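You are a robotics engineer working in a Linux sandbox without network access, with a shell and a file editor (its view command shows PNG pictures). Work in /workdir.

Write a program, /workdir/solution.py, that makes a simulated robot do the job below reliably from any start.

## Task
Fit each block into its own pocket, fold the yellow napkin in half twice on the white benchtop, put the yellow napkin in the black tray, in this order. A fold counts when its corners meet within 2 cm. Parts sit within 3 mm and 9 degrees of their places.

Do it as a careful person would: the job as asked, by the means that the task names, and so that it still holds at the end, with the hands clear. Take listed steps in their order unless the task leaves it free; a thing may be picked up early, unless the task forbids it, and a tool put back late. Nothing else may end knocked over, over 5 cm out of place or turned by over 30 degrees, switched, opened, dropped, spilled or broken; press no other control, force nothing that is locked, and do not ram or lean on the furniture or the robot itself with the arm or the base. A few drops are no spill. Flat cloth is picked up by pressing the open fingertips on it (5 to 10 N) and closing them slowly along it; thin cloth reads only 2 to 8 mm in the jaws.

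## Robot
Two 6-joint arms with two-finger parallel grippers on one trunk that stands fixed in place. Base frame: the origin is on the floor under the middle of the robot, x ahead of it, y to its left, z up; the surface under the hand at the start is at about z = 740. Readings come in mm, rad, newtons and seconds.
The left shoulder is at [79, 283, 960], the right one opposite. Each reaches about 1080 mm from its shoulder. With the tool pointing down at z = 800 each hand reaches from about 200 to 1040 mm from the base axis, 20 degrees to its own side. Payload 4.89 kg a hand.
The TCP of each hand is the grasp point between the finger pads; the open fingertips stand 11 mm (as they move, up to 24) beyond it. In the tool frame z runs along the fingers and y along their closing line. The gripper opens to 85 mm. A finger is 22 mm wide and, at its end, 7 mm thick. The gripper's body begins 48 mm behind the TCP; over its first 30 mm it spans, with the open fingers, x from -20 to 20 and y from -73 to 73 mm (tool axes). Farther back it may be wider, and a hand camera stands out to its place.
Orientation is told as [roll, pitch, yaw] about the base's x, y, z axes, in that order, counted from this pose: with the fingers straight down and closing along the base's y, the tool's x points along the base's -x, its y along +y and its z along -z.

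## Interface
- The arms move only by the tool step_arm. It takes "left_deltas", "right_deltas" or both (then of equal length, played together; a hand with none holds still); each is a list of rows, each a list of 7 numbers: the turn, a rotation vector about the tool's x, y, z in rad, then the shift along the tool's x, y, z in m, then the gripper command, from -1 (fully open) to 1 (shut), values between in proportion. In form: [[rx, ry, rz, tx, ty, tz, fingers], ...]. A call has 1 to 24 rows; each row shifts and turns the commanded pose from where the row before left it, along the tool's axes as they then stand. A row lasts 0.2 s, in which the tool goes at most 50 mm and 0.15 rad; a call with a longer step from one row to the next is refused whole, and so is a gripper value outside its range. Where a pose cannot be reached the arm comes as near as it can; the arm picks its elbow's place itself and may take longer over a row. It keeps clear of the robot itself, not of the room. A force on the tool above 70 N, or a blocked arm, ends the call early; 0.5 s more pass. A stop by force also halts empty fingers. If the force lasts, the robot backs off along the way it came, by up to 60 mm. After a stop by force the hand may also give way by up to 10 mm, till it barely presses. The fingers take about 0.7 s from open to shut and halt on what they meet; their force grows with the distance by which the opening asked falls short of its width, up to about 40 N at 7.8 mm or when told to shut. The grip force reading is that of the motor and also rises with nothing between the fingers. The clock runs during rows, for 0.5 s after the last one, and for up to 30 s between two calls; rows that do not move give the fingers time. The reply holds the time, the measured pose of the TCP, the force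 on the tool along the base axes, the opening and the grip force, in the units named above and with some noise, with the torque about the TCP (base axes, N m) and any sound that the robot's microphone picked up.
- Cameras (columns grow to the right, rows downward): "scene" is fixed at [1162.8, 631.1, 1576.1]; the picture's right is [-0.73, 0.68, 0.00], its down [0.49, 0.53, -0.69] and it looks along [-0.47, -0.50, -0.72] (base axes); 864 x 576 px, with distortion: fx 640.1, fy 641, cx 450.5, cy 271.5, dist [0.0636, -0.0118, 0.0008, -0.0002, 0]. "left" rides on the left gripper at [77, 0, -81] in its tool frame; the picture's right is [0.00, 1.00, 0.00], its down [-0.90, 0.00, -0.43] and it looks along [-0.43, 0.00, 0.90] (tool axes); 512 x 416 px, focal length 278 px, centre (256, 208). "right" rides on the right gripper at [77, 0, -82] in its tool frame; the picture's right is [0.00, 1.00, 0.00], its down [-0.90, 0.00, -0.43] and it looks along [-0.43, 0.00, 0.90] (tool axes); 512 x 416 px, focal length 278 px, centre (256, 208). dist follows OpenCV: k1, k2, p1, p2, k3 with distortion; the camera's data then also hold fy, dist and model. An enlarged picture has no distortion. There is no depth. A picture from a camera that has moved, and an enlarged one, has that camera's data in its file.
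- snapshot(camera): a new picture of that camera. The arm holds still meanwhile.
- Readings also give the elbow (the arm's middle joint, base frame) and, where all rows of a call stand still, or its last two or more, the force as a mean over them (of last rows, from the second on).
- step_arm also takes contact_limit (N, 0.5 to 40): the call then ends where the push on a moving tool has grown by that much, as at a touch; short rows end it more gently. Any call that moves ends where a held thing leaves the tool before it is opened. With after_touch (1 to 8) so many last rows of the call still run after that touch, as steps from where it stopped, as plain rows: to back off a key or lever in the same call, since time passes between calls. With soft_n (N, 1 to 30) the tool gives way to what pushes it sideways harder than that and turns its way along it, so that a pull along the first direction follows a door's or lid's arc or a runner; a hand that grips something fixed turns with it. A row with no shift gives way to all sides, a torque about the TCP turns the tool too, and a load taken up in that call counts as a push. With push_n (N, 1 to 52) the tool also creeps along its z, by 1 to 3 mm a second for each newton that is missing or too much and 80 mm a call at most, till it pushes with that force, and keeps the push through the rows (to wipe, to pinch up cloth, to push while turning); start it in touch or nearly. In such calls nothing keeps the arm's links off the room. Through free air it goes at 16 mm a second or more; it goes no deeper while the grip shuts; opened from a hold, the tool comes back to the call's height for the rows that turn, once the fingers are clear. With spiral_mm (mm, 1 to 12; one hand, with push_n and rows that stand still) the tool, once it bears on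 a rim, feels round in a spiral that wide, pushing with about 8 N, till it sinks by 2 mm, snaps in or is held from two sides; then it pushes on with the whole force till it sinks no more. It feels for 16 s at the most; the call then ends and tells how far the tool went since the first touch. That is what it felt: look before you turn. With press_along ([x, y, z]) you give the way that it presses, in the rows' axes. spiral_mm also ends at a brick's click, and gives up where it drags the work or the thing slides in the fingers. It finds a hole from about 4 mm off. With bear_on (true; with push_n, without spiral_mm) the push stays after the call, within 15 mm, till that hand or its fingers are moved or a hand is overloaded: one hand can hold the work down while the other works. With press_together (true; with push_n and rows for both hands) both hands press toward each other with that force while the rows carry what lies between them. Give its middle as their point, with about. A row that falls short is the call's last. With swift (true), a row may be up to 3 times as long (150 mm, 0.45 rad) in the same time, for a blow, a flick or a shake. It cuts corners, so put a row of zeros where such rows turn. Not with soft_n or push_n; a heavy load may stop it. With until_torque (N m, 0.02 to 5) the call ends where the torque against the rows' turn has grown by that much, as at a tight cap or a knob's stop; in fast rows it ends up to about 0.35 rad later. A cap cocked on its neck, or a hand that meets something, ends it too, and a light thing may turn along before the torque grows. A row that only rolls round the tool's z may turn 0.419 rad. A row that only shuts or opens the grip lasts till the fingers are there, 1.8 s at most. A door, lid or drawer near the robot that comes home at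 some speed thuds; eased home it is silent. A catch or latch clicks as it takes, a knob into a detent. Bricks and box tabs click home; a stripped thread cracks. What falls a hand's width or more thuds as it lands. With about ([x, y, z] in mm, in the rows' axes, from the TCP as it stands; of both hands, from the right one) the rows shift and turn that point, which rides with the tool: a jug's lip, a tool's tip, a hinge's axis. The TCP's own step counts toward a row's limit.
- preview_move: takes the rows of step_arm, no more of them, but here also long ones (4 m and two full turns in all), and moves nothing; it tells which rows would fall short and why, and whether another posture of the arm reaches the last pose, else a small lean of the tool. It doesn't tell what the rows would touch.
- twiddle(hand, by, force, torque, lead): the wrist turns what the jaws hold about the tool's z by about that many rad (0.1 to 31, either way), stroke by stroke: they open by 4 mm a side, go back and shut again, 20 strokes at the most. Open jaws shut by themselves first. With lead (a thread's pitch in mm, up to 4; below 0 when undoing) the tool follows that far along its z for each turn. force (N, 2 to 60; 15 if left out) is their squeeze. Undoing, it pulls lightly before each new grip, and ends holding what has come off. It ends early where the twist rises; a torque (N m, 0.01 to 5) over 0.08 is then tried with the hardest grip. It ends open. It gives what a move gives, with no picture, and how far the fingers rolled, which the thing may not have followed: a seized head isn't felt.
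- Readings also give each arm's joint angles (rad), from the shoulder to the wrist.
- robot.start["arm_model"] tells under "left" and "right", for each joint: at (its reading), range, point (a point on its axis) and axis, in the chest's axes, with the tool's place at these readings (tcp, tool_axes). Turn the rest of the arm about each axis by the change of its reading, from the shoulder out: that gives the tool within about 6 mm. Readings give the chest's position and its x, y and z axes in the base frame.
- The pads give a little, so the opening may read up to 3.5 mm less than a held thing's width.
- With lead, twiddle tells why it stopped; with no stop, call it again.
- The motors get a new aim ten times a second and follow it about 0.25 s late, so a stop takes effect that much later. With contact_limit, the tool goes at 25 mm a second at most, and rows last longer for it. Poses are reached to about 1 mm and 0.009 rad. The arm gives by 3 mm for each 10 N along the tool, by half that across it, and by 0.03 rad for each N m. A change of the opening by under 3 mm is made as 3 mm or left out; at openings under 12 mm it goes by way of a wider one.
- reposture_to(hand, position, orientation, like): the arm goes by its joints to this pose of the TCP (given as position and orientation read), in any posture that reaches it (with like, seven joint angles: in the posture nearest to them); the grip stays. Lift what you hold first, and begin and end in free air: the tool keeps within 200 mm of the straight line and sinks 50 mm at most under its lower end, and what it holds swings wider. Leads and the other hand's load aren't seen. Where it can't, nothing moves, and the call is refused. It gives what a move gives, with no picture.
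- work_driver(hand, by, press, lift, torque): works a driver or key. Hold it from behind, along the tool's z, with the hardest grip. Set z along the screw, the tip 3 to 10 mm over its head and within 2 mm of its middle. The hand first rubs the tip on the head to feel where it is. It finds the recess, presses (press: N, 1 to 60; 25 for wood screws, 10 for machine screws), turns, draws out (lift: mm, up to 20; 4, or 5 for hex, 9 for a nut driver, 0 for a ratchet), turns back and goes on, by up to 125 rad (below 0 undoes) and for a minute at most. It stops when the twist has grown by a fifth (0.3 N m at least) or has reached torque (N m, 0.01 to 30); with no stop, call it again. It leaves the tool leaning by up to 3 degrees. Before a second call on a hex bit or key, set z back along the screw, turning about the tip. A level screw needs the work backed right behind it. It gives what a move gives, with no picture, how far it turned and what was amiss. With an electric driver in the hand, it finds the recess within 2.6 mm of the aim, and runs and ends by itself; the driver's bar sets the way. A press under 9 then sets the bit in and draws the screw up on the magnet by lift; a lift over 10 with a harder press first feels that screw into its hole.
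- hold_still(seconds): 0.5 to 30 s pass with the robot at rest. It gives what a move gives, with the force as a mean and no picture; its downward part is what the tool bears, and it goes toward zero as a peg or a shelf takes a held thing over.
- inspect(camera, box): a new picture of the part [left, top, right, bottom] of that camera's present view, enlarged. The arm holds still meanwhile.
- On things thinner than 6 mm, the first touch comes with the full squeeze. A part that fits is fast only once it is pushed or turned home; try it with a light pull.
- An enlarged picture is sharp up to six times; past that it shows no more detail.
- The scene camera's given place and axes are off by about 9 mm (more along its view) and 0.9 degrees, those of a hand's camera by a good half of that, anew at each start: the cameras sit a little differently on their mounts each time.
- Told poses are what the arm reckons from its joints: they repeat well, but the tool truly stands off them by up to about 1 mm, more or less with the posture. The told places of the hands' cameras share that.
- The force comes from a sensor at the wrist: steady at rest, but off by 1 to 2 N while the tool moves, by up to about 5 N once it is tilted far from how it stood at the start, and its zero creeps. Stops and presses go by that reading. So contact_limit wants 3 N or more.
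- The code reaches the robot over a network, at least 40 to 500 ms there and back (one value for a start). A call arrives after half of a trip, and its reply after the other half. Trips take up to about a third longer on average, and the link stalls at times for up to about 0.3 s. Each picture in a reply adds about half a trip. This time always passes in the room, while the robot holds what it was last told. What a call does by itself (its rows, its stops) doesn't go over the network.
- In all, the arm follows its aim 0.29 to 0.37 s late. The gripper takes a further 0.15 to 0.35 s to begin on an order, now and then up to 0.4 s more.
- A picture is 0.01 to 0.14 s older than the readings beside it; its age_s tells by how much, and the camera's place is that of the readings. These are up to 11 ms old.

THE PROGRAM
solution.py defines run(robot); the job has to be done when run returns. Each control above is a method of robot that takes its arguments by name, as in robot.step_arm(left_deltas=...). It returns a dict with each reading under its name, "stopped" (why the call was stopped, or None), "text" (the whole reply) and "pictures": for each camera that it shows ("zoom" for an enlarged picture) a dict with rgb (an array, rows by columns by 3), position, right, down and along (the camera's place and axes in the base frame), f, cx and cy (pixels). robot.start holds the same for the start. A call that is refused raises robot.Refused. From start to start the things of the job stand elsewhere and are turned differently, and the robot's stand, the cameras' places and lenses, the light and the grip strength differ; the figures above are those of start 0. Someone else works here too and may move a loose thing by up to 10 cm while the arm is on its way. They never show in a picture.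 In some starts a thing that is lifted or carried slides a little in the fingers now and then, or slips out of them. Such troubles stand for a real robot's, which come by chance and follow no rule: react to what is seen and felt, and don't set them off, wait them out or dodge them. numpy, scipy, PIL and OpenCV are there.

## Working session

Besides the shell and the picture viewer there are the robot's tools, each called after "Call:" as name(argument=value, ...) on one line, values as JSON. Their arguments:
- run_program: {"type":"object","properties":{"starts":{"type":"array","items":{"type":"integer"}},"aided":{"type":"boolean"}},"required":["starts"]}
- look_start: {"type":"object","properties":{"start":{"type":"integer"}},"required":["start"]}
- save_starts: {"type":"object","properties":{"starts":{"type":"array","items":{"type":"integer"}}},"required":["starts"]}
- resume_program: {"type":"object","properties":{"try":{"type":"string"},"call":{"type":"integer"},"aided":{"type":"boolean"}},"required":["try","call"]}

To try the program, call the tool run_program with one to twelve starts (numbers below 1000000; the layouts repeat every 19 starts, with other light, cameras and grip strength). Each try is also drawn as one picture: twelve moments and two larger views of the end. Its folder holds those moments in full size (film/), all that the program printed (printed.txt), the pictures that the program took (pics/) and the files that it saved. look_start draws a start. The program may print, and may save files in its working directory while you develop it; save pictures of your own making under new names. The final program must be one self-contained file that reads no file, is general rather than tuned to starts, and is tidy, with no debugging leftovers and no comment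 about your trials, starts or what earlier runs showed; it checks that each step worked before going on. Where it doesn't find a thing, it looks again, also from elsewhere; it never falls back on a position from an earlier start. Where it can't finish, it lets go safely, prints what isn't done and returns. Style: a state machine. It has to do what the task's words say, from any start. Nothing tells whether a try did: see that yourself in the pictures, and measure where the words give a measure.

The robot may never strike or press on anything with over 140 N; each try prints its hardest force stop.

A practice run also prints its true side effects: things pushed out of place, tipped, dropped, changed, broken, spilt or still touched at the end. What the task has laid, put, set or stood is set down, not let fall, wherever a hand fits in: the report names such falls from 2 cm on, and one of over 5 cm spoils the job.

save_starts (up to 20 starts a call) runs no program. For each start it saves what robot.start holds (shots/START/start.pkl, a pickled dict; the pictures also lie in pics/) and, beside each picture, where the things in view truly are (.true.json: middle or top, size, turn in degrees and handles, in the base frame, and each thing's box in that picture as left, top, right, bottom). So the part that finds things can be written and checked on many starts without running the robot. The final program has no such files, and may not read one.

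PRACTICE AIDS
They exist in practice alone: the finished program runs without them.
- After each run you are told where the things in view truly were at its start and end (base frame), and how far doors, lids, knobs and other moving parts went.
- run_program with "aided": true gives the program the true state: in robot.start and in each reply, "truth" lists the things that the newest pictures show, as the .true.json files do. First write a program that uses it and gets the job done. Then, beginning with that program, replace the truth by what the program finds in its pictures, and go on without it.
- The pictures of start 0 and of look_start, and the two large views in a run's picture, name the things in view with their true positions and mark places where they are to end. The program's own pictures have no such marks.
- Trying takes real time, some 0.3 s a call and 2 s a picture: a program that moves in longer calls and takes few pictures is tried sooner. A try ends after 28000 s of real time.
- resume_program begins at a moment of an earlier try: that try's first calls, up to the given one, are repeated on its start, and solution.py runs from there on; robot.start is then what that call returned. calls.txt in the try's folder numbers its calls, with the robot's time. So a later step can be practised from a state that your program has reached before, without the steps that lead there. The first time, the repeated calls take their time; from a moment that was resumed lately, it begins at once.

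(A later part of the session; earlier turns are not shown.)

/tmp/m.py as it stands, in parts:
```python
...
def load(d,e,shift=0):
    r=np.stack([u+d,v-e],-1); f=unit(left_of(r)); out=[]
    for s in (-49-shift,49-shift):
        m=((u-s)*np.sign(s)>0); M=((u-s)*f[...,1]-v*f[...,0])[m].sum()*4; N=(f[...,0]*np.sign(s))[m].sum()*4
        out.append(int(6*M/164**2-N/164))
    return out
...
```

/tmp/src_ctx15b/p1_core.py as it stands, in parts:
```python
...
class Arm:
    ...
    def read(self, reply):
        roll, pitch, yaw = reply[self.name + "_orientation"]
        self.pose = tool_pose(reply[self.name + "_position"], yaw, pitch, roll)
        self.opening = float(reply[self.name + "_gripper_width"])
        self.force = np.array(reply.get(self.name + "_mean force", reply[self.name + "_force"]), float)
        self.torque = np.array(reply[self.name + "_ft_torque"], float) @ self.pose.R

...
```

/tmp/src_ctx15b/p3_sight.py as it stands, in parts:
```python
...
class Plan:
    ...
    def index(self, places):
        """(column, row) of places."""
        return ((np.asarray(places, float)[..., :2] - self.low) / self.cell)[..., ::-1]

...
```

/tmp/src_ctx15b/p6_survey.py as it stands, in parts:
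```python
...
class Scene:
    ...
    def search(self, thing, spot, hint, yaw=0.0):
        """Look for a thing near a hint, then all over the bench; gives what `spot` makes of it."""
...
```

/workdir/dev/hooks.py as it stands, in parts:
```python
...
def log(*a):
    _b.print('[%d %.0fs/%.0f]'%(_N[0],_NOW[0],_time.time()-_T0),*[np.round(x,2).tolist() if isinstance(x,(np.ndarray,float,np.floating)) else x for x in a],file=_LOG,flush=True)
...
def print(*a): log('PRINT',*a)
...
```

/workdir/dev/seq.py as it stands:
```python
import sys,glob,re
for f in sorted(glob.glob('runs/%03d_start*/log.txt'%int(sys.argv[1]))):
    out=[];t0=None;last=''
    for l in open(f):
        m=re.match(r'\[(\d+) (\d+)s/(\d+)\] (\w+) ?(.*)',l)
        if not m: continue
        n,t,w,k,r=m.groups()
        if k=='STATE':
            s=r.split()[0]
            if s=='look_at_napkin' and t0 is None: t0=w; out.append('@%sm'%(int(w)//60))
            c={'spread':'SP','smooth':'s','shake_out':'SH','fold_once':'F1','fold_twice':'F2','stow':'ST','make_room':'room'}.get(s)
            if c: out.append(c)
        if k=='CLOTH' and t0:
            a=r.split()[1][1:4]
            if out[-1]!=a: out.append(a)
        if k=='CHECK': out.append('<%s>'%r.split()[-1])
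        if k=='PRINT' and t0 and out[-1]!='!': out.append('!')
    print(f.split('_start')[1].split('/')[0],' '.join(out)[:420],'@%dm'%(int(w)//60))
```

```bash
cd /workdir && python3 dev/seq.py 95 | cut -c1-900
```

```text
152 @5m .26 room .26 SP .86 s .92 s .94 s .94 SP .82 s .81 s SP .88 SP .77 s .85 s .9 s .93 s .94 s .95 F1 .48 <14> F2 .46 .23 <4> ST .22 .24 <8> SH .46 room .46 SP .68 SP .76 s .88 s .93 s .94 s .94 F1 .48 <14> F2 .46 ! SH .3 SP .28 SP .36 SP .74 s .76 SP .74 s .74 ! @56m
153  @1m
154 @5m .27 room .27 SP .67 SP .64 SP .69 s .69 SP .61 SP .71 s .75 SP .8 SP .78 s .87 s .9 s .9 s .92 s .94 s .94 F1 .47 <11> F2 .46 .23 <0> SH .33 SP .41 SP .71 s .71 SP .82 s .89 s .93 s .95 s .94 F1 .46 <15> SP .38 SP .81 s SP ! .8 s .83 s .91 s .89 s .9 s .89 s SP .76 s .81 s .89 s .9 s ! @60m
155 @6m .29 SP .3 SP .44 SP .65 SP .76 s .89 s .91 s .92 s .94 s .94 SP .82 s .83 s .82 s SP .78 s .92 s .94 s .94 F1 .47 <14> F2 .46 .23 <7> ST .22 <10> SH .46 SP .66 SP .74 s .74 SP .81 s .93 s .94 s .95 F1 .48 <10> F2 .46 .23 <8> ST .22 .23 <9> ! @53m
157 @6m .27 SP .31 SP .29 SP .75 SP .41 SP ! .27 SP .71 SP .75 s .79 s .88 s .88 s .91 s .91 F1 .48 <6> F2 .39 F2 .43 .23 <8> ST .21 ST .2 .28 <11> SH .28 SP .27 SP .55 SP .36 SP .5 ! @57m
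158 @5m .24 room .24 SP .44 SP .79 s .82 s .83 s SP .78 s .9 s .93 s .95 s .96 s .95 F1 .48 <4> F2 .46 .23 <5> SH .22 SP .55 SP ! .57 SP .64 SP .79 s .82 s .81 s .8 SP .32 SP .28 SP .39 SP .79 s SP .77 SP .74 s .83 s .91 s .92 s .94 s .94 F1 .48 <12> ! @57m
160 @6m .26 SP .6 SP .28 SP .57 SP .53 SH .23 SP .57 SP .29 SP .33 SP .41 SH .26 SP .35 SP .58 SP .66 s SP .75 s .75 SP .73 s SP .3 SP .48 SP .64 SP .34 SP .5 ! @58m
161 @6m .32 SP .8 s .82 s .82 s .82 SP ! .81 s .82 s .83 s .86 s SP .79 s .92 s .93 s .93 s .94 F1 .48 <11> F2 .46 .23 <3> ST .22 <28> SH .34 SP .44 SP .4 SP .36 SP .44 SH .37 SP ! .37 SP ! .37 SP .39 SP .7 s .83 s .88 s .9 s .92 s .92 s .93 s .93 F1 .48 <11> F2 .46 .23 <7> ST .22 .21 .22 <10> ! @65m
163 @6m .25 SP .4 SP .69 SP .64 SP .82 SP .75 s .8 s .8 SP ! .8 s .86 s .92 s .92 s .93 s .92 s .93 s SP .76 s .87 s .94 s .94 F1 .48 <9> F2 .46 .23 <7> ST .22 ! SH .36 SP .34 SP .3 SP .77 s .89 s .91 s .92 s .93 s .94 s .94 F1 .47 <8> F2 .45 .23 <4> ST .22 <9> ! @56m
165 @5m .27 room .27 SP .32 SP .24 SP .26 SP .38 SH .53 SP .35 SP .22 SP .32 SP .63 SP .66 SP .75 SP .76 s .77 SP .84 s .85 s .85 s .85 s SP .79 s .9 s .9 s .91 s SP .75 s .76 SP .78 s .89 s .94 s .95 s .95 F1 .48 <4> F2 .46 .23 <6> ST .22 ! @58m
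166  @9m
170 @6m .25 SP .73 SP .79 s .79 s SP .79 s .9 s .95 s .96 s .96 F1 .48 <10> F2 .46 .23 <0> ST .22 <4> SH .19 SP .21 SP ! .22 SP .61 SP .79 s .87 s .91 s .93 s .93 F1 .48 <8> F2 .46 .24 <4> ST .23 ! SH ! .2 SP .39 SP .81 s .81 s SP .76 s .77 SP .81 s .93 s .95 s .95 F1 .48 <8> F2 .46 .23 <3> ! @64m
```

```bash
cd /workdir && cat dev/pc.py | head -20; for s in 155 157 161; do grep -E 'NAP (stow|pat_down|check_tray|check_q)|GAPS (stow|pat|check_t)|pic (right|scene)' runs/095_start$s/log.txt | grep -vE 'h_fold|check_half|fold_tw|survey' | cut -c1-170 | head -24; echo; done
```

```text
# python3 dev/pc.py cols w run start:call ...   (raw pictures, no marks)
import sys,pickle,cv2,numpy as np
cols,w,run=int(sys.argv[1]),int(sys.argv[2]),sys.argv[3]; h=int(w*0.72); T=[]
for a in sys.argv[4:]:
    s,c=a.split(':'); r=run
    if '_' in s: r,s=s.split('_')
    for c in c.split(','):
        k=pickle.load(open('runs/%03d_start%s/k/%03d.pkl'%(int(r),s,int(c)),'rb')); im=cv2.imdecode(k['data']['rgb'],1)[...,::-1]
        f=min(w/im.shape[1],h/im.shape[0]); im=cv2.resize(im,None,fx=f,fy=f,interpolation=cv2.INTER_AREA); t=np.zeros((h,w,3),np.uint8); t[:im.shape[0],:im.shape[1]]=im[:h,:w]
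        cv2.putText(t,f'{s}:{c}',(2,14),0,0.5,(0,255,0),1); T.append(t)
T+=[T[0]*0]*(-len(T)%cols); cv2.imwrite('v/a.png',np.vstack([np.hstack(T[i:i+cols]) for i in range(0,len(T),cols)]))
[550 1111s/1873] NAP check_quarter [[779, -42, 741], [781, -44, 748], [783, -46, 747], [773, -46, 753]] open 0.26 top 764.0
[551 1111s/1874]   pic scene s_check_quarter
[566 1144s/1926] NAP stow [[460, -2, 710], [444, -1, 723], [447, 3, 725], [440, -8, 734]] open 0.26 top 761.0
[566 1144s/1926] GAPS stow [20, 20, 31, 5, 13, 15] MAX 32 [[-16, 1, 13], [-13, 5, 15], [-20, -6, 24]]
[567 1144s/1927]   pic scene s_stow
[573 1162s/1951]   pic right g_stow
[586 1196s/2045] NAP pat_down [[591, -528, 745], [598, -419, 755], [587, -413, 769], [591, -424, 775]] open 0.23 top 777.0
[586 1196s/2045] GAPS pat_down [109, 117, 108, 18, 21, 13] MAX 118 
[587 1196s/2047]   pic scene s_pat_down
[599 1222s/2080] NAP check_tray [[591, -528, 745], [607, -425, 744], [589, -406, 745], [590, -417, 752]] open 0.23 top 777.0
[599 1222s/2080] GAPS check_tray [104, 122, 111, 26, 20, 13] MAX 122 
[600 1222s/2081]   pic scene s_check_tray
[816 1727s/2981] NAP check_quarter [[788, -10, 743], [778, -9, 751], [783, -7, 741], [781, -7, 742]] open 0.27 top 769.0
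[817 1727s/2982]   pic scene s_check_quarter
[830 1760s/3030] NAP stow [[452, -1, 717], [443, -13, 724], [460, -4, 710], [451, -7, 713]] open 0.25 top 766.0
[830 1760s/3030] GAPS stow [16, 11, 7, 23, 14, 9] MAX 24 [[-9, -12, 7], [8, -3, -7], [-1, -6, -4]]
[831 1760s/3031]   pic scene s_stow
[837 1776s/3066]   pic right g_stow
[850 1810s/3181] NAP pat_down [[574, -409, 748], [576, -416, 756], [574, -415, 745], [571, -414, 748]] open 0.24 top 768.0
[850 1810s/3181] GAPS pat_down [10, 6, 5, 11, 9, 4] MAX 11 [[2, -7, 8], [0, -6, -3], [-3, -5, 0]]
[851 1810s/3182]   pic scene s_pat_down
[863 1837s/3211] NAP check_tray [[574, -408, 746], [575, -415, 754], [574, -415, 745], [571, -414, 746]] open 0.24 top 768.0
[863 1837s/3211] GAPS check_tray [10, 7, 6, 9, 9, 3] MAX 11 [[1, -7, 8], [0, -7, -1], [-3, -6, 0]]
[864 1837s/3212]   pic scene s_check_tray

[575 1282s/2347] NAP check_quarter [[590, -434, 741], [594, -443, 748], [593, -439, 741], [589, -441, 741]] open 0.26 top 755.0
[576 1282s/2348]   pic scene s_check_quarter
[591 1323s/2397] NAP stow [[589, -776, 721], [598, -779, 733], [593, -773, 722], [595, -776, 720]] open 0.26 top 751.0
[591 1323s/2397] GAPS stow [15, 5, 6, 13, 13, 4] MAX 15 [[9, -3, 12], [4, 3, 1], [6, 0, -1]]
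[592 1323s/2398]   pic scene s_stow
[608 1360s/2440] NAP stow [[587, -773, 714], [597, -780, 724], [591, -765, 711], [594, -772, 712]] open 0.25 top 751.0
[608 1360s/2440] GAPS stow [15, 9, 7, 20, 14, 7] MAX 21 [[10, -7, 10], [4, 8, -3], [7, 1, -2]]
[609 1360s/2441]   pic scene s_stow
[617 1382s/2470]   pic right g_stow
[630 1418s/2556] NAP pat_down [[353, -524, 745], [367, -535, 762], [583, -480, 744], [358, -520, 745]] open 0.29 top 787.0
[630 1418s/2556] GAPS pat_down [24, 234, 6, 223, 24, 228] MAX 234 
[631 1418s/2557]   pic scene s_pat_down
[638 1434s/2569] NAP check_tray [[353, -524, 745], [367, -535, 762], [583, -480, 744], [358, -520, 745]] open 0.29 top 787.0
[638 1434s/2569] GAPS check_tray [24, 234, 6, 223, 24, 228] MAX 234 
[639 1434s/2571]   pic scene s_check_tray

[487 976s/1605] NAP check_quarter [[732, 51, 741], [726, 48, 753], [736, 44, 752], [727, 52, 747]] open 0.25 top 765.0
[488 976s/1607]   pic scene s_check_quarter
[513 1015s/1660] NAP stow [[413, 48, 710], [392, 39, 729], [398, 52, 722], [398, 42, 717]] open 0.25 top 762.0
[513 1015s/1660] GAPS stow [29, 19, 17, 15, 13, 11] MAX 30 [[-21, -9, 19], [-15, 4, 12], [-15, -6, 7]]
[514 1015s/1661]   pic scene s_stow
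[522 1035s/1686]   pic right g_stow
[535 1070s/1772] NAP pat_down [[551, -433, 745], [538, -277, 756], [544, -257, 751], [552, -260, 747]] open 0.22 top 778.0
[535 1070s/1772] GAPS pat_down [156, 176, 173, 21, 23, 9] MAX 176 
[536 1070s/1774]   pic scene s_pat_down
[547 1098s/1806] NAP check_tray [[551, -433, 745], [538, -277, 756], [545, -257, 751], [552, -260, 746]] open 0.22 top 778.0
[547 1098s/1806] GAPS check_tray [156, 176, 173, 21, 24, 9] MAX 176 
[548 1098s/1807]   pic scene s_check_tray
[939 2066s/3671] NAP check_quarter [[738, 42, 744], [730, 50, 741], [731, 48, 741], [726, 41, 757]] open 0.26 top 767.0
[940 2066s/3672]   pic scene s_check_quarter
[965 2105s/3726] NAP stow [[400, 48, 725], [399, 40, 715], [411, 41, 712], [392, 36, 733]] open 0.26 top 764.0
[965 2105s/3726] GAPS stow [12, 18, 16, 12, 19, 28] MAX 29 [[-1, -8, -10], [11, -7, -13], [-8, -12, 8]]
[966 2105s/3727]   pic scene s_stow
[974 2124s/3750]   pic right g_stow
[987 2159s/3856] NAP pat_down [[545, -252, 760], [543, -258, 755], [554, -260, 744], [545, -264, 773]] open 0.22 top 777.0
[987 2159s/3856] GAPS pat_down [8, 20, 17, 15, 19, 30] MAX 31 [[-2, -6, -5], [9, -8, -16], [0, -12, 13]]
[988 2159s/3857]   pic scene s_pat_down
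[999 2187s/3894] NAP check_tray [[542, -248, 746], [538, -252, 745], [569, -258, 745], [539, -256, 757]] open 0.23 top 777.0
[999 2187s/3894] GAPS check_tray [5, 28, 13, 31, 12, 32] MAX 32 [[-4, -4, -1], [27, -10, -1], [-3, -8, 11]]
[1000 2187s/3896]   pic scene s_check_tray
```

```bash
cd /workdir && python3 dev/pc.py 4 400 95 152:704,705 163:628,629 165:835,836 170:701,702 155:571,572 161:520,521 2>&1 | tail -3; grep -B7 'FACES right 1[0-9]' runs/095_start1{52,63,65,70}/log.txt | cut -c1-200
```

```text
    k=pickle.load(open('runs/%03d_start%s/k/%03d.pkl'%(int(r),s,int(c)),'rb')); im=cv2.imdecode(k['data']['rgb'],1)[...,::-1]
                  ~~~~^^^^^^^^^^^^^^^^^^^^^^^^^^^^^^^^^^^^^^^^^^^^^^^^^^^^^^^
FileNotFoundError: [Errno 2] No such file or directory: 'runs/095_start152/k/704.pkl'
runs/095_start152/log.txt-[700 1584s/2486]   pic scene s_fold_twice
runs/095_start152/log.txt-[700 1584s/2486] FAR [879.97, -72.35] over 20.92 yaw -0.03
runs/095_start152/log.txt-[701 1590s/2489]   step_arm 18  l p[381.1, 541.0, 1048.7] a[-0.003, -0.0, -0.002] f[-1.8, 0.7, -0.4] t0.04 w85.1 stops so far: 1, the hardest at 70 N
runs/095_start152/log.txt-[702 1590s/2489]   preview_move 24  r p[379.4, -539.3, 1050.2] a[-0.004, -0.002, 0.003] f[0.0, 0.1, 0.6] t0.05 w75.8 every row is in reach
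runs/095_start152/log.txt-[703 1595s/2491]   step_arm 16  r p[534.7, -27.5, 865.1] a[1.574, 0.003, -0.845] f[-0.4, 0.2, 1.9] t-0.06 w75.8 stops so far: 1, the hardest at 70 N
runs/095_start152/log.txt-[704 1600s/2497]   step_arm 19  r p[581.0, -28.1, 787.0] a[1.573, 0.002, -0.855] f[-0.9, -0.7, 1.0] t0.01 w75.8 stops so far: 1, the hardest at 70 N
runs/095_start152/log.txt-[705 1603s/2507]   step_arm 11  r p[550.6, -28.3, 767.6] a[1.574, 0.002, -0.854] f[-0.5, -0.9, 1.5] t-0.13 w10.7 stops so far: 1, the hardest at 70 N
runs/095_start152/log.txt:[705 1603s/2507] FACES right 10.7 pitch 0.85 [568.0, -28.0]
--
runs/095_start163/log.txt-[624 1268s/2139]   pic scene s_stow
runs/095_start163/log.txt-[624 1268s/2139] FAR [703.86, -3.42] over 28.11 yaw 0.02
runs/095_start163/log.txt-[625 1273s/2142]   step_arm 17  l p[380.5, 539.5, 1050.8] a[-0.004, -0.001, -0.003] f[-1.6, 0.5, -0.5] t-0.06 w85.3
runs/095_start163/log.txt-[626 1273s/2142]   preview_move 24  r p[378.3, -539.2, 1051.6] a[-0.004, -0.002, 0.003] f[1.0, 0.4, 0.3] t0.02 w76.3 every row is in reach
runs/095_start163/log.txt-[627 1278s/2145]   step_arm 17  r p[535.3, 40.0, 864.4] a[1.572, 0.003, -0.848] f[1.2, 0.4, -0.2] t0.00 w76.3
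runs/095_start163/log.txt-[628 1282s/2155]   step_arm 19  r p[580.2, 40.6, 786.9] a[1.573, 0.003, -0.85] f[0.7, -0.3, -1.3] t0.05 w76.3
runs/095_start163/log.txt-[629 1285s/2165]   step_arm 11  r p[549.7, 40.2, 766.9] a[1.574, 0.001, -0.85] f[1.6, -0.4, -0.5] t-0.05 w10.8
runs/095_start163/log.txt:[629 1285s/2165] FACES right 10.8 pitch 0.85 [568.0, 41.0]
--
runs/095_start165/log.txt-[830 1677s/3443]   step_arm 17  l p[382.9, 540.1, 1048.2] a[-0.007, -0.002, -0.004] f[1.0, 0.1, 0.4] t-0.07 w85.2 stops so far: 1, the hardest at 70 N
runs/095_start165/log.txt-[831 1677s/3443]   preview_move 24  r p[379.0, -538.9, 1051.2] a[-0.005, -0.002, -0.004] f[-1.1, 0.0, -0.2] t0.02 w0.0 right hand would fall short: row 15, 16, 17, 18, 19 (ro
runs/095_start165/log.txt-[832 1677s/3443]   preview_move 24  r p[379.0, -538.9, 1051.2] a[-0.005, -0.002, -0.004] f[-1.1, 0.0, -0.2] t0.02 w0.0 right hand would fall short: row 15, 16, 17, 18, 19 (ro
runs/095_start165/log.txt-[833 1677s/3443]   preview_move 24  r p[379.0, -538.9, 1051.2] a[-0.005, -0.002, -0.004] f[-1.1, 0.0, -0.2] t0.02 w0.0 every row is in reach
runs/095_start165/log.txt-[834 1682s/3447]   step_arm 16  r p[343.2, -11.0, 867.3] a[1.571, 0.002, -0.749] f[0.4, 0.4, 1.0] t-0.09 w82.4 stops so far: 1, the hardest at 70 N
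runs/095_start165/log.txt-[835 1687s/3458]   step_arm 19  r p[387.9, -10.2, 786.6] a[1.571, -0.0, -0.749] f[-0.4, -0.1, -0.8] t0.14 w82.4 stops so far: 1, the hardest at 70 N
runs/095_start165/log.txt-[836 1690s/3473]   step_arm 12  r p[351.3, -9.9, 769.3] a[1.571, -0.003, -0.747] f[0.2, 0.1, 0.5] t-0.05 w11.2 stops so far: 1, the hardest at 70 N
runs/095_start165/log.txt:[836 1690s/3473] FACES right 11.2 pitch 0.75 [368.0, -11.0]
--
runs/095_start170/log.txt-[697 1494s/2705]   pic scene s_stow
runs/095_start170/log.txt-[697 1494s/2705] FAR [606.64, -28.69] over 25.32 yaw 0.02
runs/095_start170/log.txt-[698 1499s/2709]   step_arm 17  l p[381.4, 540.2, 1048.3] a[-0.003, 0.002, -0.005] f[0.2, 0.8, -0.3] t-0.04 w84.8
runs/095_start170/log.txt-[699 1499s/2709]   preview_move 24  r p[379.3, -539.3, 1050.3] a[0.0, -0.002, 0.002] f[0.3, -0.4, -0.2] t-0.07 w75.6 every row is in reach
runs/095_start170/log.txt-[700 1504s/2714]   step_arm 16  r p[437.1, 14.3, 865.9] a[1.572, -0.0, -0.848] f[-0.1, -0.4, 0.9] t0.01 w75.6
runs/095_start170/log.txt-[701 1508s/2725]   step_arm 19  r p[480.0, 13.7, 787.4] a[1.572, -0.0, -0.848] f[0.0, -1.5, 0.0] t0.05 w75.6
runs/095_start170/log.txt-[702 1512s/2737]   step_arm 11  r p[450.0, 14.1, 767.6] a[1.573, 0.005, -0.852] f[0.2, -1.5, 0.6] t-0.06 w14.0
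runs/095_start170/log.txt:[702 1512s/2737] FACES right 14.0 pitch 0.85 [468.0, 15.0]
```

```bash
cd /workdir && python3 dev/pc.py 4 400 95 155:567,573,587,599 161:514,522,536,547 157:609,617,631,638 161:966,974,988,999; python3 - <<'EOF'
import pickle
for s,c in ((152,706),(163,630),(165,837),(170,703)):
    k=pickle.load(open(f'/workdir/runs/095_start{s}/k/{c:03d}.pkl','rb')); print(s,k['reply']['right_gripper_width'],k['reply']['right_grip_force'],k['reply']['t'])
EOF
grep -A2 'FACES right 1[0-9]' runs/095_start1{52,63}/log.txt | cut -c1-170; sed -n 1,40p runs/095_start153/log.txt | cut -c1-150 | head -24; grep -n "def edge_hold" -A12 src/p8_napkin.py
```

```text
152 10.7 26.6 1603.4
163 10.8 28.5 1285.0
165 11.2 23.3 1690.5
170 14.0 20.0 1511.8
runs/095_start152/log.txt:[705 1603s/2507] FACES right 10.7 pitch 0.85 [568.0, -28.0]
runs/095_start152/log.txt-[706 1603s/2508]   pic right g_fold_twice
runs/095_start152/log.txt-[706 1603s/2508] PRINT FOLD_TWICE: the jaws read 10.7 mm on the folded napkin's edge
--
runs/095_start163/log.txt:[629 1285s/2165] FACES right 10.8 pitch 0.85 [568.0, 41.0]
runs/095_start163/log.txt-[630 1285s/2166]   pic right g_stow
runs/095_start163/log.txt-[630 1285s/2166] PRINT STOW: the jaws read 10.8 mm on the folded napkin's edge
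[0 0s/0] begin 08:30:43
[0 0s/0] STATE survey 
[1 4s/3]   step_arm 13  r p[379.2, -540.4, 1049.7] a[0.0, -0.0, 0.0] f[-0.2, -1.0, -0.1] t-0.01 w85.2
[2 4s/4]   pic scene survey
[3 7s/8]   step_arm 11  l p[842.1, 246.5, 1139.2] a[0.002, -0.048, -0.005] f[-0.5, -0.2, 0.8] t0.03 w85.2
[4 7s/8]   pic left survey
[5 11s/11]   step_arm 8  l p[683.6, 383.3, 1090.1] a[0.0, -0.003, 0.0] f[-0.4, 0.5, -0.5] t-0.01 w85.2
[6 11s/12]   pic left survey
[7 14s/14]   step_arm 9  l p[683.9, 132.7, 1089.3] a[0.0, -0.003, 0.0] f[0.1, -0.5, 0.3] t0.05 w85.2
[8 14s/15]   pic left survey
[9 17s/17]   step_arm 8  l p[853.8, 243.4, 1019.7] a[-0.055, 0.005, 0.0] f[0.3, -0.0, 0.3] t-0.04 w85.2
[10 17s/18]   pic left survey
[11 21s/22]   step_arm 14  l p[853.3, 243.4, 930.0] a[1.443, -0.002, -0.006] f[0.1, -0.1, 0.2] t0.01 w85.2
[12 21s/22]   pic left survey
[13 25s/26]   step_arm 14  l p[853.9, 243.0, 929.7] a[-0.051, 0.002, 0.0] f[0.1, -0.0, 0.3] t-0.01 w85.2
[14 25s/27]   pic left survey
[15 29s/30]   step_arm 14  l p[854.0, 243.1, 929.8] a[-1.555, -0.0, 0.0] f[-0.3, -0.0, 0.1] t-0.03 w85.2
[16 29s/31]   pic left survey
[16 29s/31] PRINT SURVEY: the board was not made out in enough views
[16 29s/31] STATE survey 
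[17 31s/32]   step_arm 4  r p[380.9, -540.3, 1049.7] a[0.0, -0.0, 0.0] f[-0.0, 0.1, -0.0] t0.00 w85.2
[18 35s/36]   step_arm 15  l p[834.2, 243.7, 1139.1] a[0.0, -0.047, -0.002] f[-0.5, 0.1, -0.1] t0.04 w85.2
[19 35s/36]   pic left survey
[20 38s/39]   step_arm 8  l p[684.1, 383.7, 1090.6] a[0.0, -0.004, 0.0] f[-0.5, 0.4, -0.6] t-0.05 w85.2
278:    def edge_hold(self, ledge, pitches=EDGE_PITCHES):
279-        """The pitch and the twist with which the right hand can get under cloth at a ledge, or None."""
280-        arm = self.rig.right
281-        twists = sorted((0, np.pi), key=lambda twist: abs(arm.posture(pitched(ledge, 0, 0, 0, twist)).twist))
282-        for pitch, twist in product(pitches, twists):
283-            arm.order, poses = scooping(ledge, pitch, twist)
284-            if self.rig.allows(arm, self.rig.crossing(arm, poses[0]) + poses[1:]):
285-                return pitch, twist
286-        return None
287-
288-    def take_edge(self, ledge, least):
289-        """Take the cloth that overhangs a ledge by its faces, with the right hand; gives the hand's pitch and twist."""
290-        arm, hold = self.rig.right, self.edge_hold(ledge, EDGE_PITCHES + (0.5,))
```

View /workdir/v/a.png

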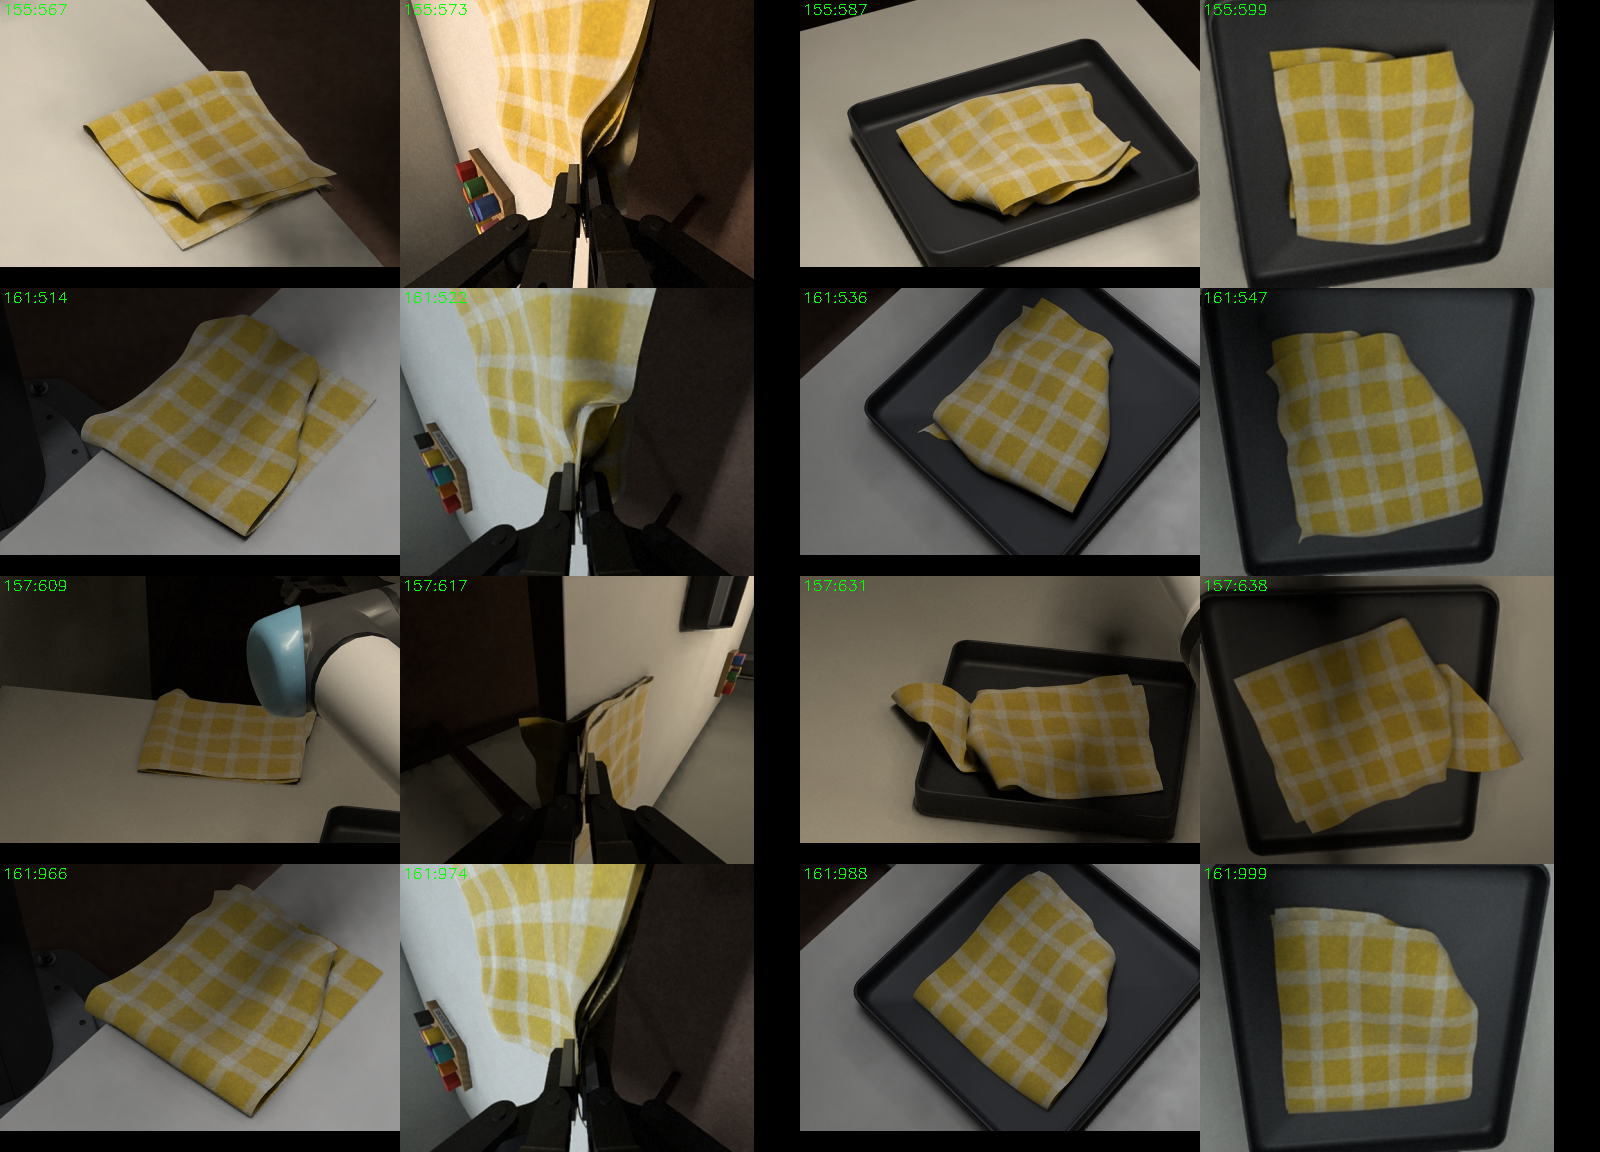

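```bash
cd /workdir && cat > /tmp/t.py <<'EOF'
import re,glob,numpy as np
for d in sorted(glob.glob('runs/09[15]_start*')+glob.glob('runs/089_start*')+glob.glob('runs/086_start*')):
    try: L=open(d+'/log.txt').read().split('\n')
    except: continue
    st=None; O=None; rec=None
    for l in L:
        m=re.match(r'\[(\d+) \S+ (\w+) (.*)',l)
        if not m: continue
        k,r=m.group(2),m.group(3)
        if k=='STATE': st=r.split()[0]
        if k=='NAP' and r.startswith('stow'): O=np.array(eval(r[5:r.index(']]')+2]))
        if k=='FAR' and st=='stow': over=float(re.search(r'over (\S+)',r).group(1))
        if k=='FACES' and st=='stow':
            led=eval(r[r.index('['):]); run=O[:,0]-led[0] if led[1]>-500 else O[:,1]-led[1]
            rec=f"{d[5:8]}{d[14:]} w {r.split()[1]} p{r.split()[3]} over {over:.0f} "+str(sorted([(int(a),int(z-740)) for a,z in zip(run,O[:,2])],reverse=True))
            if float(r.split()[1])>7.5: print(rec)
        if k=='GAPS' and r.startswith('check_tray') and rec: print(rec,'->',re.search(r'MAX (\d+)',r).group(1)); rec=None
EOF
python3 /tmp/t.py; python3 dev/pc.py 4 400 95 152:706 163:630 165:837 170:703 153:4,6,8,10,12,14,16 166:171; grep -E 'GRIP|FOUND|PRINT' runs/095_start166/log.txt | head -16 | cut -c1-150
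```

```text
086102 w 2.8 p0.85 over 23 [(-19, -18), (-23, -8), (-25, -12), (-26, -12)] -> 80
086106 w 3.2 p0.85 over 22 [(-18, -13), (-19, -3), (-23, 12), (-23, 0)] -> 96
086108 w 2.8 p0.76 over 24 [(-9, 3), (-16, -10), (-20, -10), (-21, -9)] -> 85
086109 w 3.3 p0.85 over 27 [(-11, -18), (-15, -25), (-23, -18), (-23, -19)] -> 56
086111 w 3.2 p0.85 over 24 [(-15, -17), (-18, -7), (-24, -12), (-26, 3)] -> 94
086111 w 3.2 p0.85 over 24 [(-11, -20), (-17, -10), (-17, -10), (-19, 0)] -> 21
086113 w 3.5 p0.85 over 23 [(22, 3), (-17, 4), (-19, -12), (-22, 7)] -> 75
086119 w 3.6 p0.86 over 25 [(-2, -32), (-19, -18), (-20, -28), (-21, -23)] -> 45
08695 w 3.3 p0.85 over 23 [(7, 6), (5, 9), (-15, 10), (-22, 24)] -> 72
08695 w 3.3 p0.85 over 22 [(-12, -1), (-19, 4), (-19, -4), (-24, 2)] -> 104
08698 w 3.2 p0.85 over 23 [(-21, -6), (-22, -8), (-22, -15), (-27, 0)] -> 10
089111 w 3.2 p0.85 over 23 [(-16, -12), (-19, -3), (-25, -5), (-27, 6)] -> 28
091134 w 4.1 p0.75 over 29 [(-18, -19), (-24, -10), (-29, -3), (-29, -12)] -> 14
091135 w 2.9 p0.86 over 27 [(-20, -20), (-22, -14), (-23, -14), (-29, -12)] -> 11
091136 w 3.2 p0.85 over 27 [(-1, 0), (-6, -33), (-7, -32), (-27, -21)] -> 142
091138 w 4.8 p0.85 over 26 [(-17, -25), (-22, -20), (-23, -18), (-25, -23)] -> 13
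091139 w 2.8 p0.85 over 28 [(11, 3), (-21, -13), (-24, -10), (-26, -16)] -> 56
091140 w 12.8 p0.85 over 29 [(-3, -31), (-11, -22), (-16, -18), (-21, -19)]
091140 w 12.8 p0.85 over 29 [(-3, -31), (-11, -22), (-16, -18), (-21, -19)] -> 71
091143 w 3.6 p0.75 over 28 [(-19, -15), (-20, -21), (-22, -22), (-29, -7)] -> 29
091145 w 4.2 p0.85 over 27 [(-25, -14), (-28, 9), (-28, -11), (-29, -10)] -> 15
091145 w 3.0 p0.85 over 27 [(-22, -22), (-26, -7), (-30, -9), (-31, -9)] -> 6
091149 w 3.5 p0.85 over 28 [(11, 5), (2, -32), (-19, -22), (-20, -10)] -> 45
091149 w 5.2 p0.85 over 27 [(-11, -27), (-12, -28), (-21, -10), (-26, -20)] -> 23
095152 w 3.0 p0.86 over 29 [(-7, -29), (-15, -19), (-17, -22), (-22, -19)] -> 7
095155 w 2.8 p0.85 over 28 [(-8, -30), (-21, -15), (-24, -17), (-28, -6)] -> 122
095155 w 4.4 p0.85 over 28 [(-8, -30), (-16, -23), (-17, -27), (-25, -16)] -> 11
095157 w 3.1 p0.85 over 25 [(-16, -29), (-23, -28), (-24, -26), (-31, -16)] -> 234
095161 w 3.2 p0.75 over 30 [(-7, -30), (-22, -18), (-22, -23), (-28, -11)] -> 176
095161 w 2.9 p0.75 over 28 [(-9, -28), (-20, -15), (-21, -25), (-28, -7)] -> 32
095163 w 10.8 p0.85 over 28 [(-15, -22), (-20, -22), (-21, -24), (-23, -23)]
095163 w 3.6 p0.85 over 28 [(-16, -20), (-17, -20), (-20, -25), (-26, -17)] -> 19
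095165 w 11.2 p0.75 over 27 [(-12, -28), (-13, -25), (-15, -26), (-21, -20)]
095170 w 3.9 p0.85 over 26 [(-13, -25), (-20, -14), (-23, -18), (-26, -5)] -> 13
095170 w 14.0 p0.85 over 25 [(-16, -29), (-18, -15), (-19, -16), (-21, -6)]
[37 70s/75] FOUND 0 {'oblo': 0.6, 'half': 17.3, 'tria': 1.0, 'hexa': 1.3, 'pent': 1.5, 'roun': 1.5, 'oval': 0.9, 'trap': 0.8, 'squa': 1.6}
[37 70s/75] GRIP hexagonal pocket w 31.18 cost 9.36 [-60.0, -0.0, 0.0]
[45 84s/89] GRIP hexagonal pocket w 31.18 cost 10.34 [-60.0, -0.0, 0.0]
[60 109s/118] GRIP round pocket w 32.37 cost 12.0 [-11.0, -10.0, 0.0]
[75 135s/142] GRIP square pocket w 28.0 cost 23.29 [-90.0, -20.0, 0.0]
[86 152s/160] PRINT FIT_BLOCK: the left hand ended 2 mm short (stopped in row 3 (left hand): the held thing left the tool; the commanded pose is now t
[96 170s/177] FOUND 3 {'oblo': 0.6, 'half': 17.6, 'tria': 1.1, 'pent': 1.4, 'oval': 1.2, 'trap': 0.6}
[96 170s/179] GRIP oblong pocket w 38.0 cost 2.59 [-90.0, -0.0, 0.0]
[111 200s/222] GRIP triangular pocket w 31.5 cost 2.14 [-60.0, -0.0, 0.0]
[126 226s/260] GRIP trapezoid pocket w 22.0 cost 6.29 [180.0, -0.0, 0.0]
[141 255s/292] GRIP oval pocket w 24.0 cost 1.32 [0.0, -0.0, 0.0]
[156 281s/319] GRIP pentagonal pocket w 32.56 cost 1.8 [108.0, -0.0, 0.0]
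[171 308s/351] PRINT CHOOSE_BLOCK: no block can be gripped
[179 325s/367] FOUND 8 {'half': 17.2}
[179 325s/368] PRINT CHOOSE_BLOCK: no block can be gripped
[187 341s/389] FOUND 8 {'half': 17.2}
```

View /workdir/v/a.png

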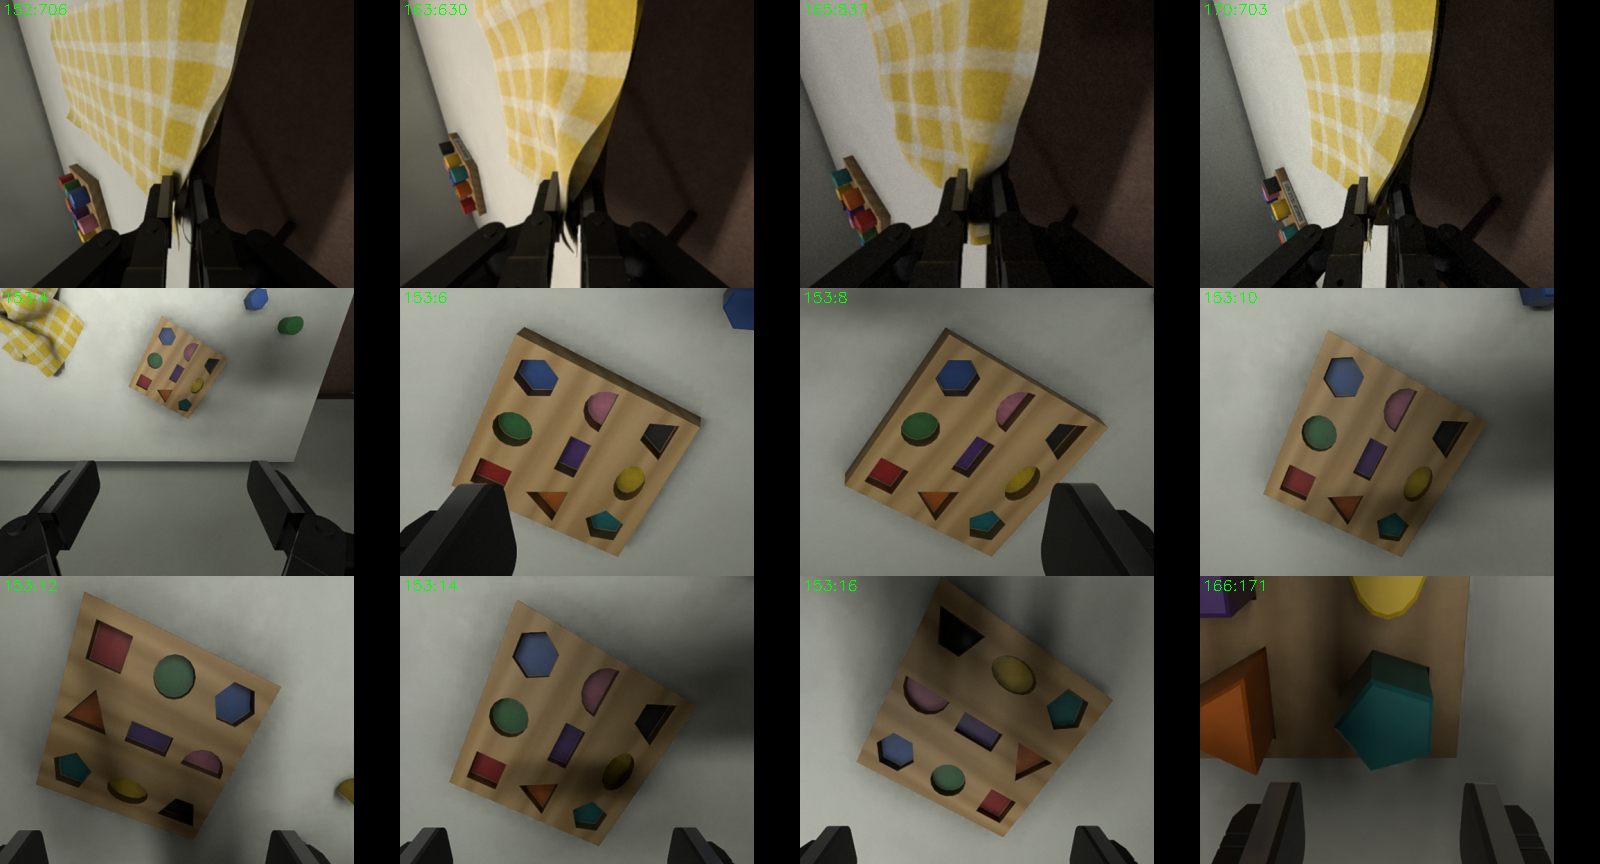

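```bash
cd /workdir && grep -n "def fit_board" -B2 -A32 src/p3_sight.py; grep -n "def spot_board" -A48 src/p3_sight.py
```

```text
199-
200-
201:def fit_board(picture, board, blocks, doubt=on_level(4, 0.05), reaches=(4, 2.5, 1.5, 1)):
202-    return fit_edges(picture, board, lambda now: BOARD_EDGES, doubt, reaches, blocks_mask(picture, blocks))
203-
204-
205-def camera_fix(sightings, board):
206-    """The correction of a hand camera's told place that makes several views of the board agree."""
207-    def frames(x):
208-        return nudged(Frame([0, 0, 0]), x[:6]), nudged(board, np.array([x[6], x[7], 0, 0, 0, x[8]]))
209-
210-    def gaps(x):
211-        fix, moved = frames(x)
212-        each = [edge_gaps(picture, moved, matches, picture.told @ fix) for picture, matches in sightings]
213-        return np.concatenate([*each, x[:3] / 8, x[3:6] / 0.015])
214-
215-    result = least_squares(gaps, np.zeros(9), loss="soft_l1", f_scale=0.4, x_scale=[1, 1, 1, *[0.004] * 3, 1, 1, 0.01])
216-    return (*frames(result.x), float(np.median(np.abs(result.fun))))
217-
218-
219-# ---------------------------------------------------------------- finding the board and the blocks
220-
221-class Plan:
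222-    """A grid on the bench, seen from above: rows run along x and columns along y."""
223-
224-    def __init__(self, low, high, cell):
225-        self.low, self.cell = np.array(low, float), cell
226-        self.places = np.stack(np.meshgrid(*(np.arange(a, b, cell) for a, b in zip(low, high)), indexing="ij"), -1)
227-
228-    def draw(self, picture, image, z=BENCH_Z):
229-        pixels = picture.pixels(at_height(self.places, z))
230-        values = cv2.remap(np.float32(image), np.float32(pixels), None, cv2.INTER_LINEAR)
231-        return values * picture.shows(pixels, 0).reshape(values.shape[:2] + (1,) * (values.ndim - 2))
232-
233-    def index(self, places):
251:def spot_board(picture, colours):
252-    """The board's rough frame, from the grid of its nine colours in wood; None if it isn't in view."""
253-    top = BENCH_Z + BOARD_HEIGHT
254-
255-    def layer(mask, blur):
256-        return np.pad(cv2.GaussianBlur(WORKSPACE.draw(picture, mask, top), (0, 0), blur), 32)
257-
258-    wood = layer(colours.wood(), 1.0)
259-    radius = 30 * picture.scale_at(picture.on_level(picture.size / 2, top))
260-    marks = [(layer(colours.of_block(s, radius), 1.5), s.cell, 1.0) for s in SHAPES]
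261-    marks += [(wood, (x, y), 0.3) for x in (-77, -28, 28, 77) for y in (-77, -28, 28, 77)]
262-    marks += [(wood, p, -0.2) for a in (-60, 0, 60) for b in (-93, 93) for p in ((a, b), (b, a))]
263-    rows, columns = WORKSPACE.places.shape[:2]
264-    best = (5.0, None)
265-    for yaw in np.radians(np.arange(0, 360, 4)):
266-        score = np.zeros((rows, columns), np.float32)
267-        for values, place, weight in marks:
268-            i, j = np.round(turn(yaw)[:2, :2] @ place / WORKSPACE.cell).astype(int) + 32
269-            score += weight * values[i:i + rows, j:j + columns]
270-        if score.max() > best[0]:
271-            place = WORKSPACE.places.reshape(-1, 2)[score.argmax()]
272-            best = (score.max(), Frame(at_height(place, top), turn(yaw)))
273-    return best[1]
274-
275-
276-def block_blobs(picture, colours, shape, board):
277-    """Patches of a block's colour and about its size, other than its empty pocket."""
278-    scale = picture.scale_at(picture.on_level(picture.size * (0.5, 0.35), BENCH_Z + 30))
279-    pocket = picture.outline_mask(board.carry(at_height(grown(shape.rim, 1.5), 0)))
280-    found = []
281-    for leniency in (1, 0, 2):
282-        mask = morph(colours.of_block(shape, 36 * scale, leniency), cv2.MORPH_OPEN, 1.5 * scale)
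283-        for blob in blobs(mask, 120 * scale ** 2)[:30]:
284-            middle = picture.on_level(np.argwhere(blob).mean(0)[::-1], BENCH_Z + 25)
285-            area = blob.sum() / picture.scale_at(middle) ** 2
286-            fresh = all((blob & other).sum() < 0.85 * (blob | other).sum() for other, _ in found)
287-            if fresh and 200 < area < 4500 and (blob & pocket).sum() < 0.8 * blob.sum() and length(middle[:2]) < 1300:
288-                found.append((blob, middle))
289-    return found
290-
291-
292-def rests_like(picture, shape, blob, level, rests):
293-    """Resting frames whose outline covers a patch, with their overlaps, the best first."""
294-    cells = np.argwhere(blob)[:, ::-1]
295-    shrink = min(1.0, 40 / np.sqrt(len(cells)))
296-    middle = cells.mean(0)
297-    patch = cv2.warpAffine(np.float32(blob), np.c_[np.eye(2) * shrink, 60 - middle * shrink], (120, 120))
298-    scored = []
299-    for rest in rests:
```

Call:
save_starts(starts=[153,166])

```text
shots/153: start.pkl, pics/000_scene.true.json, pics/000_right.true.json, pics/000_left.true.json
shots/166: start.pkl, pics/000_scene.true.json, pics/000_right.true.json, pics/000_left.true.json
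```

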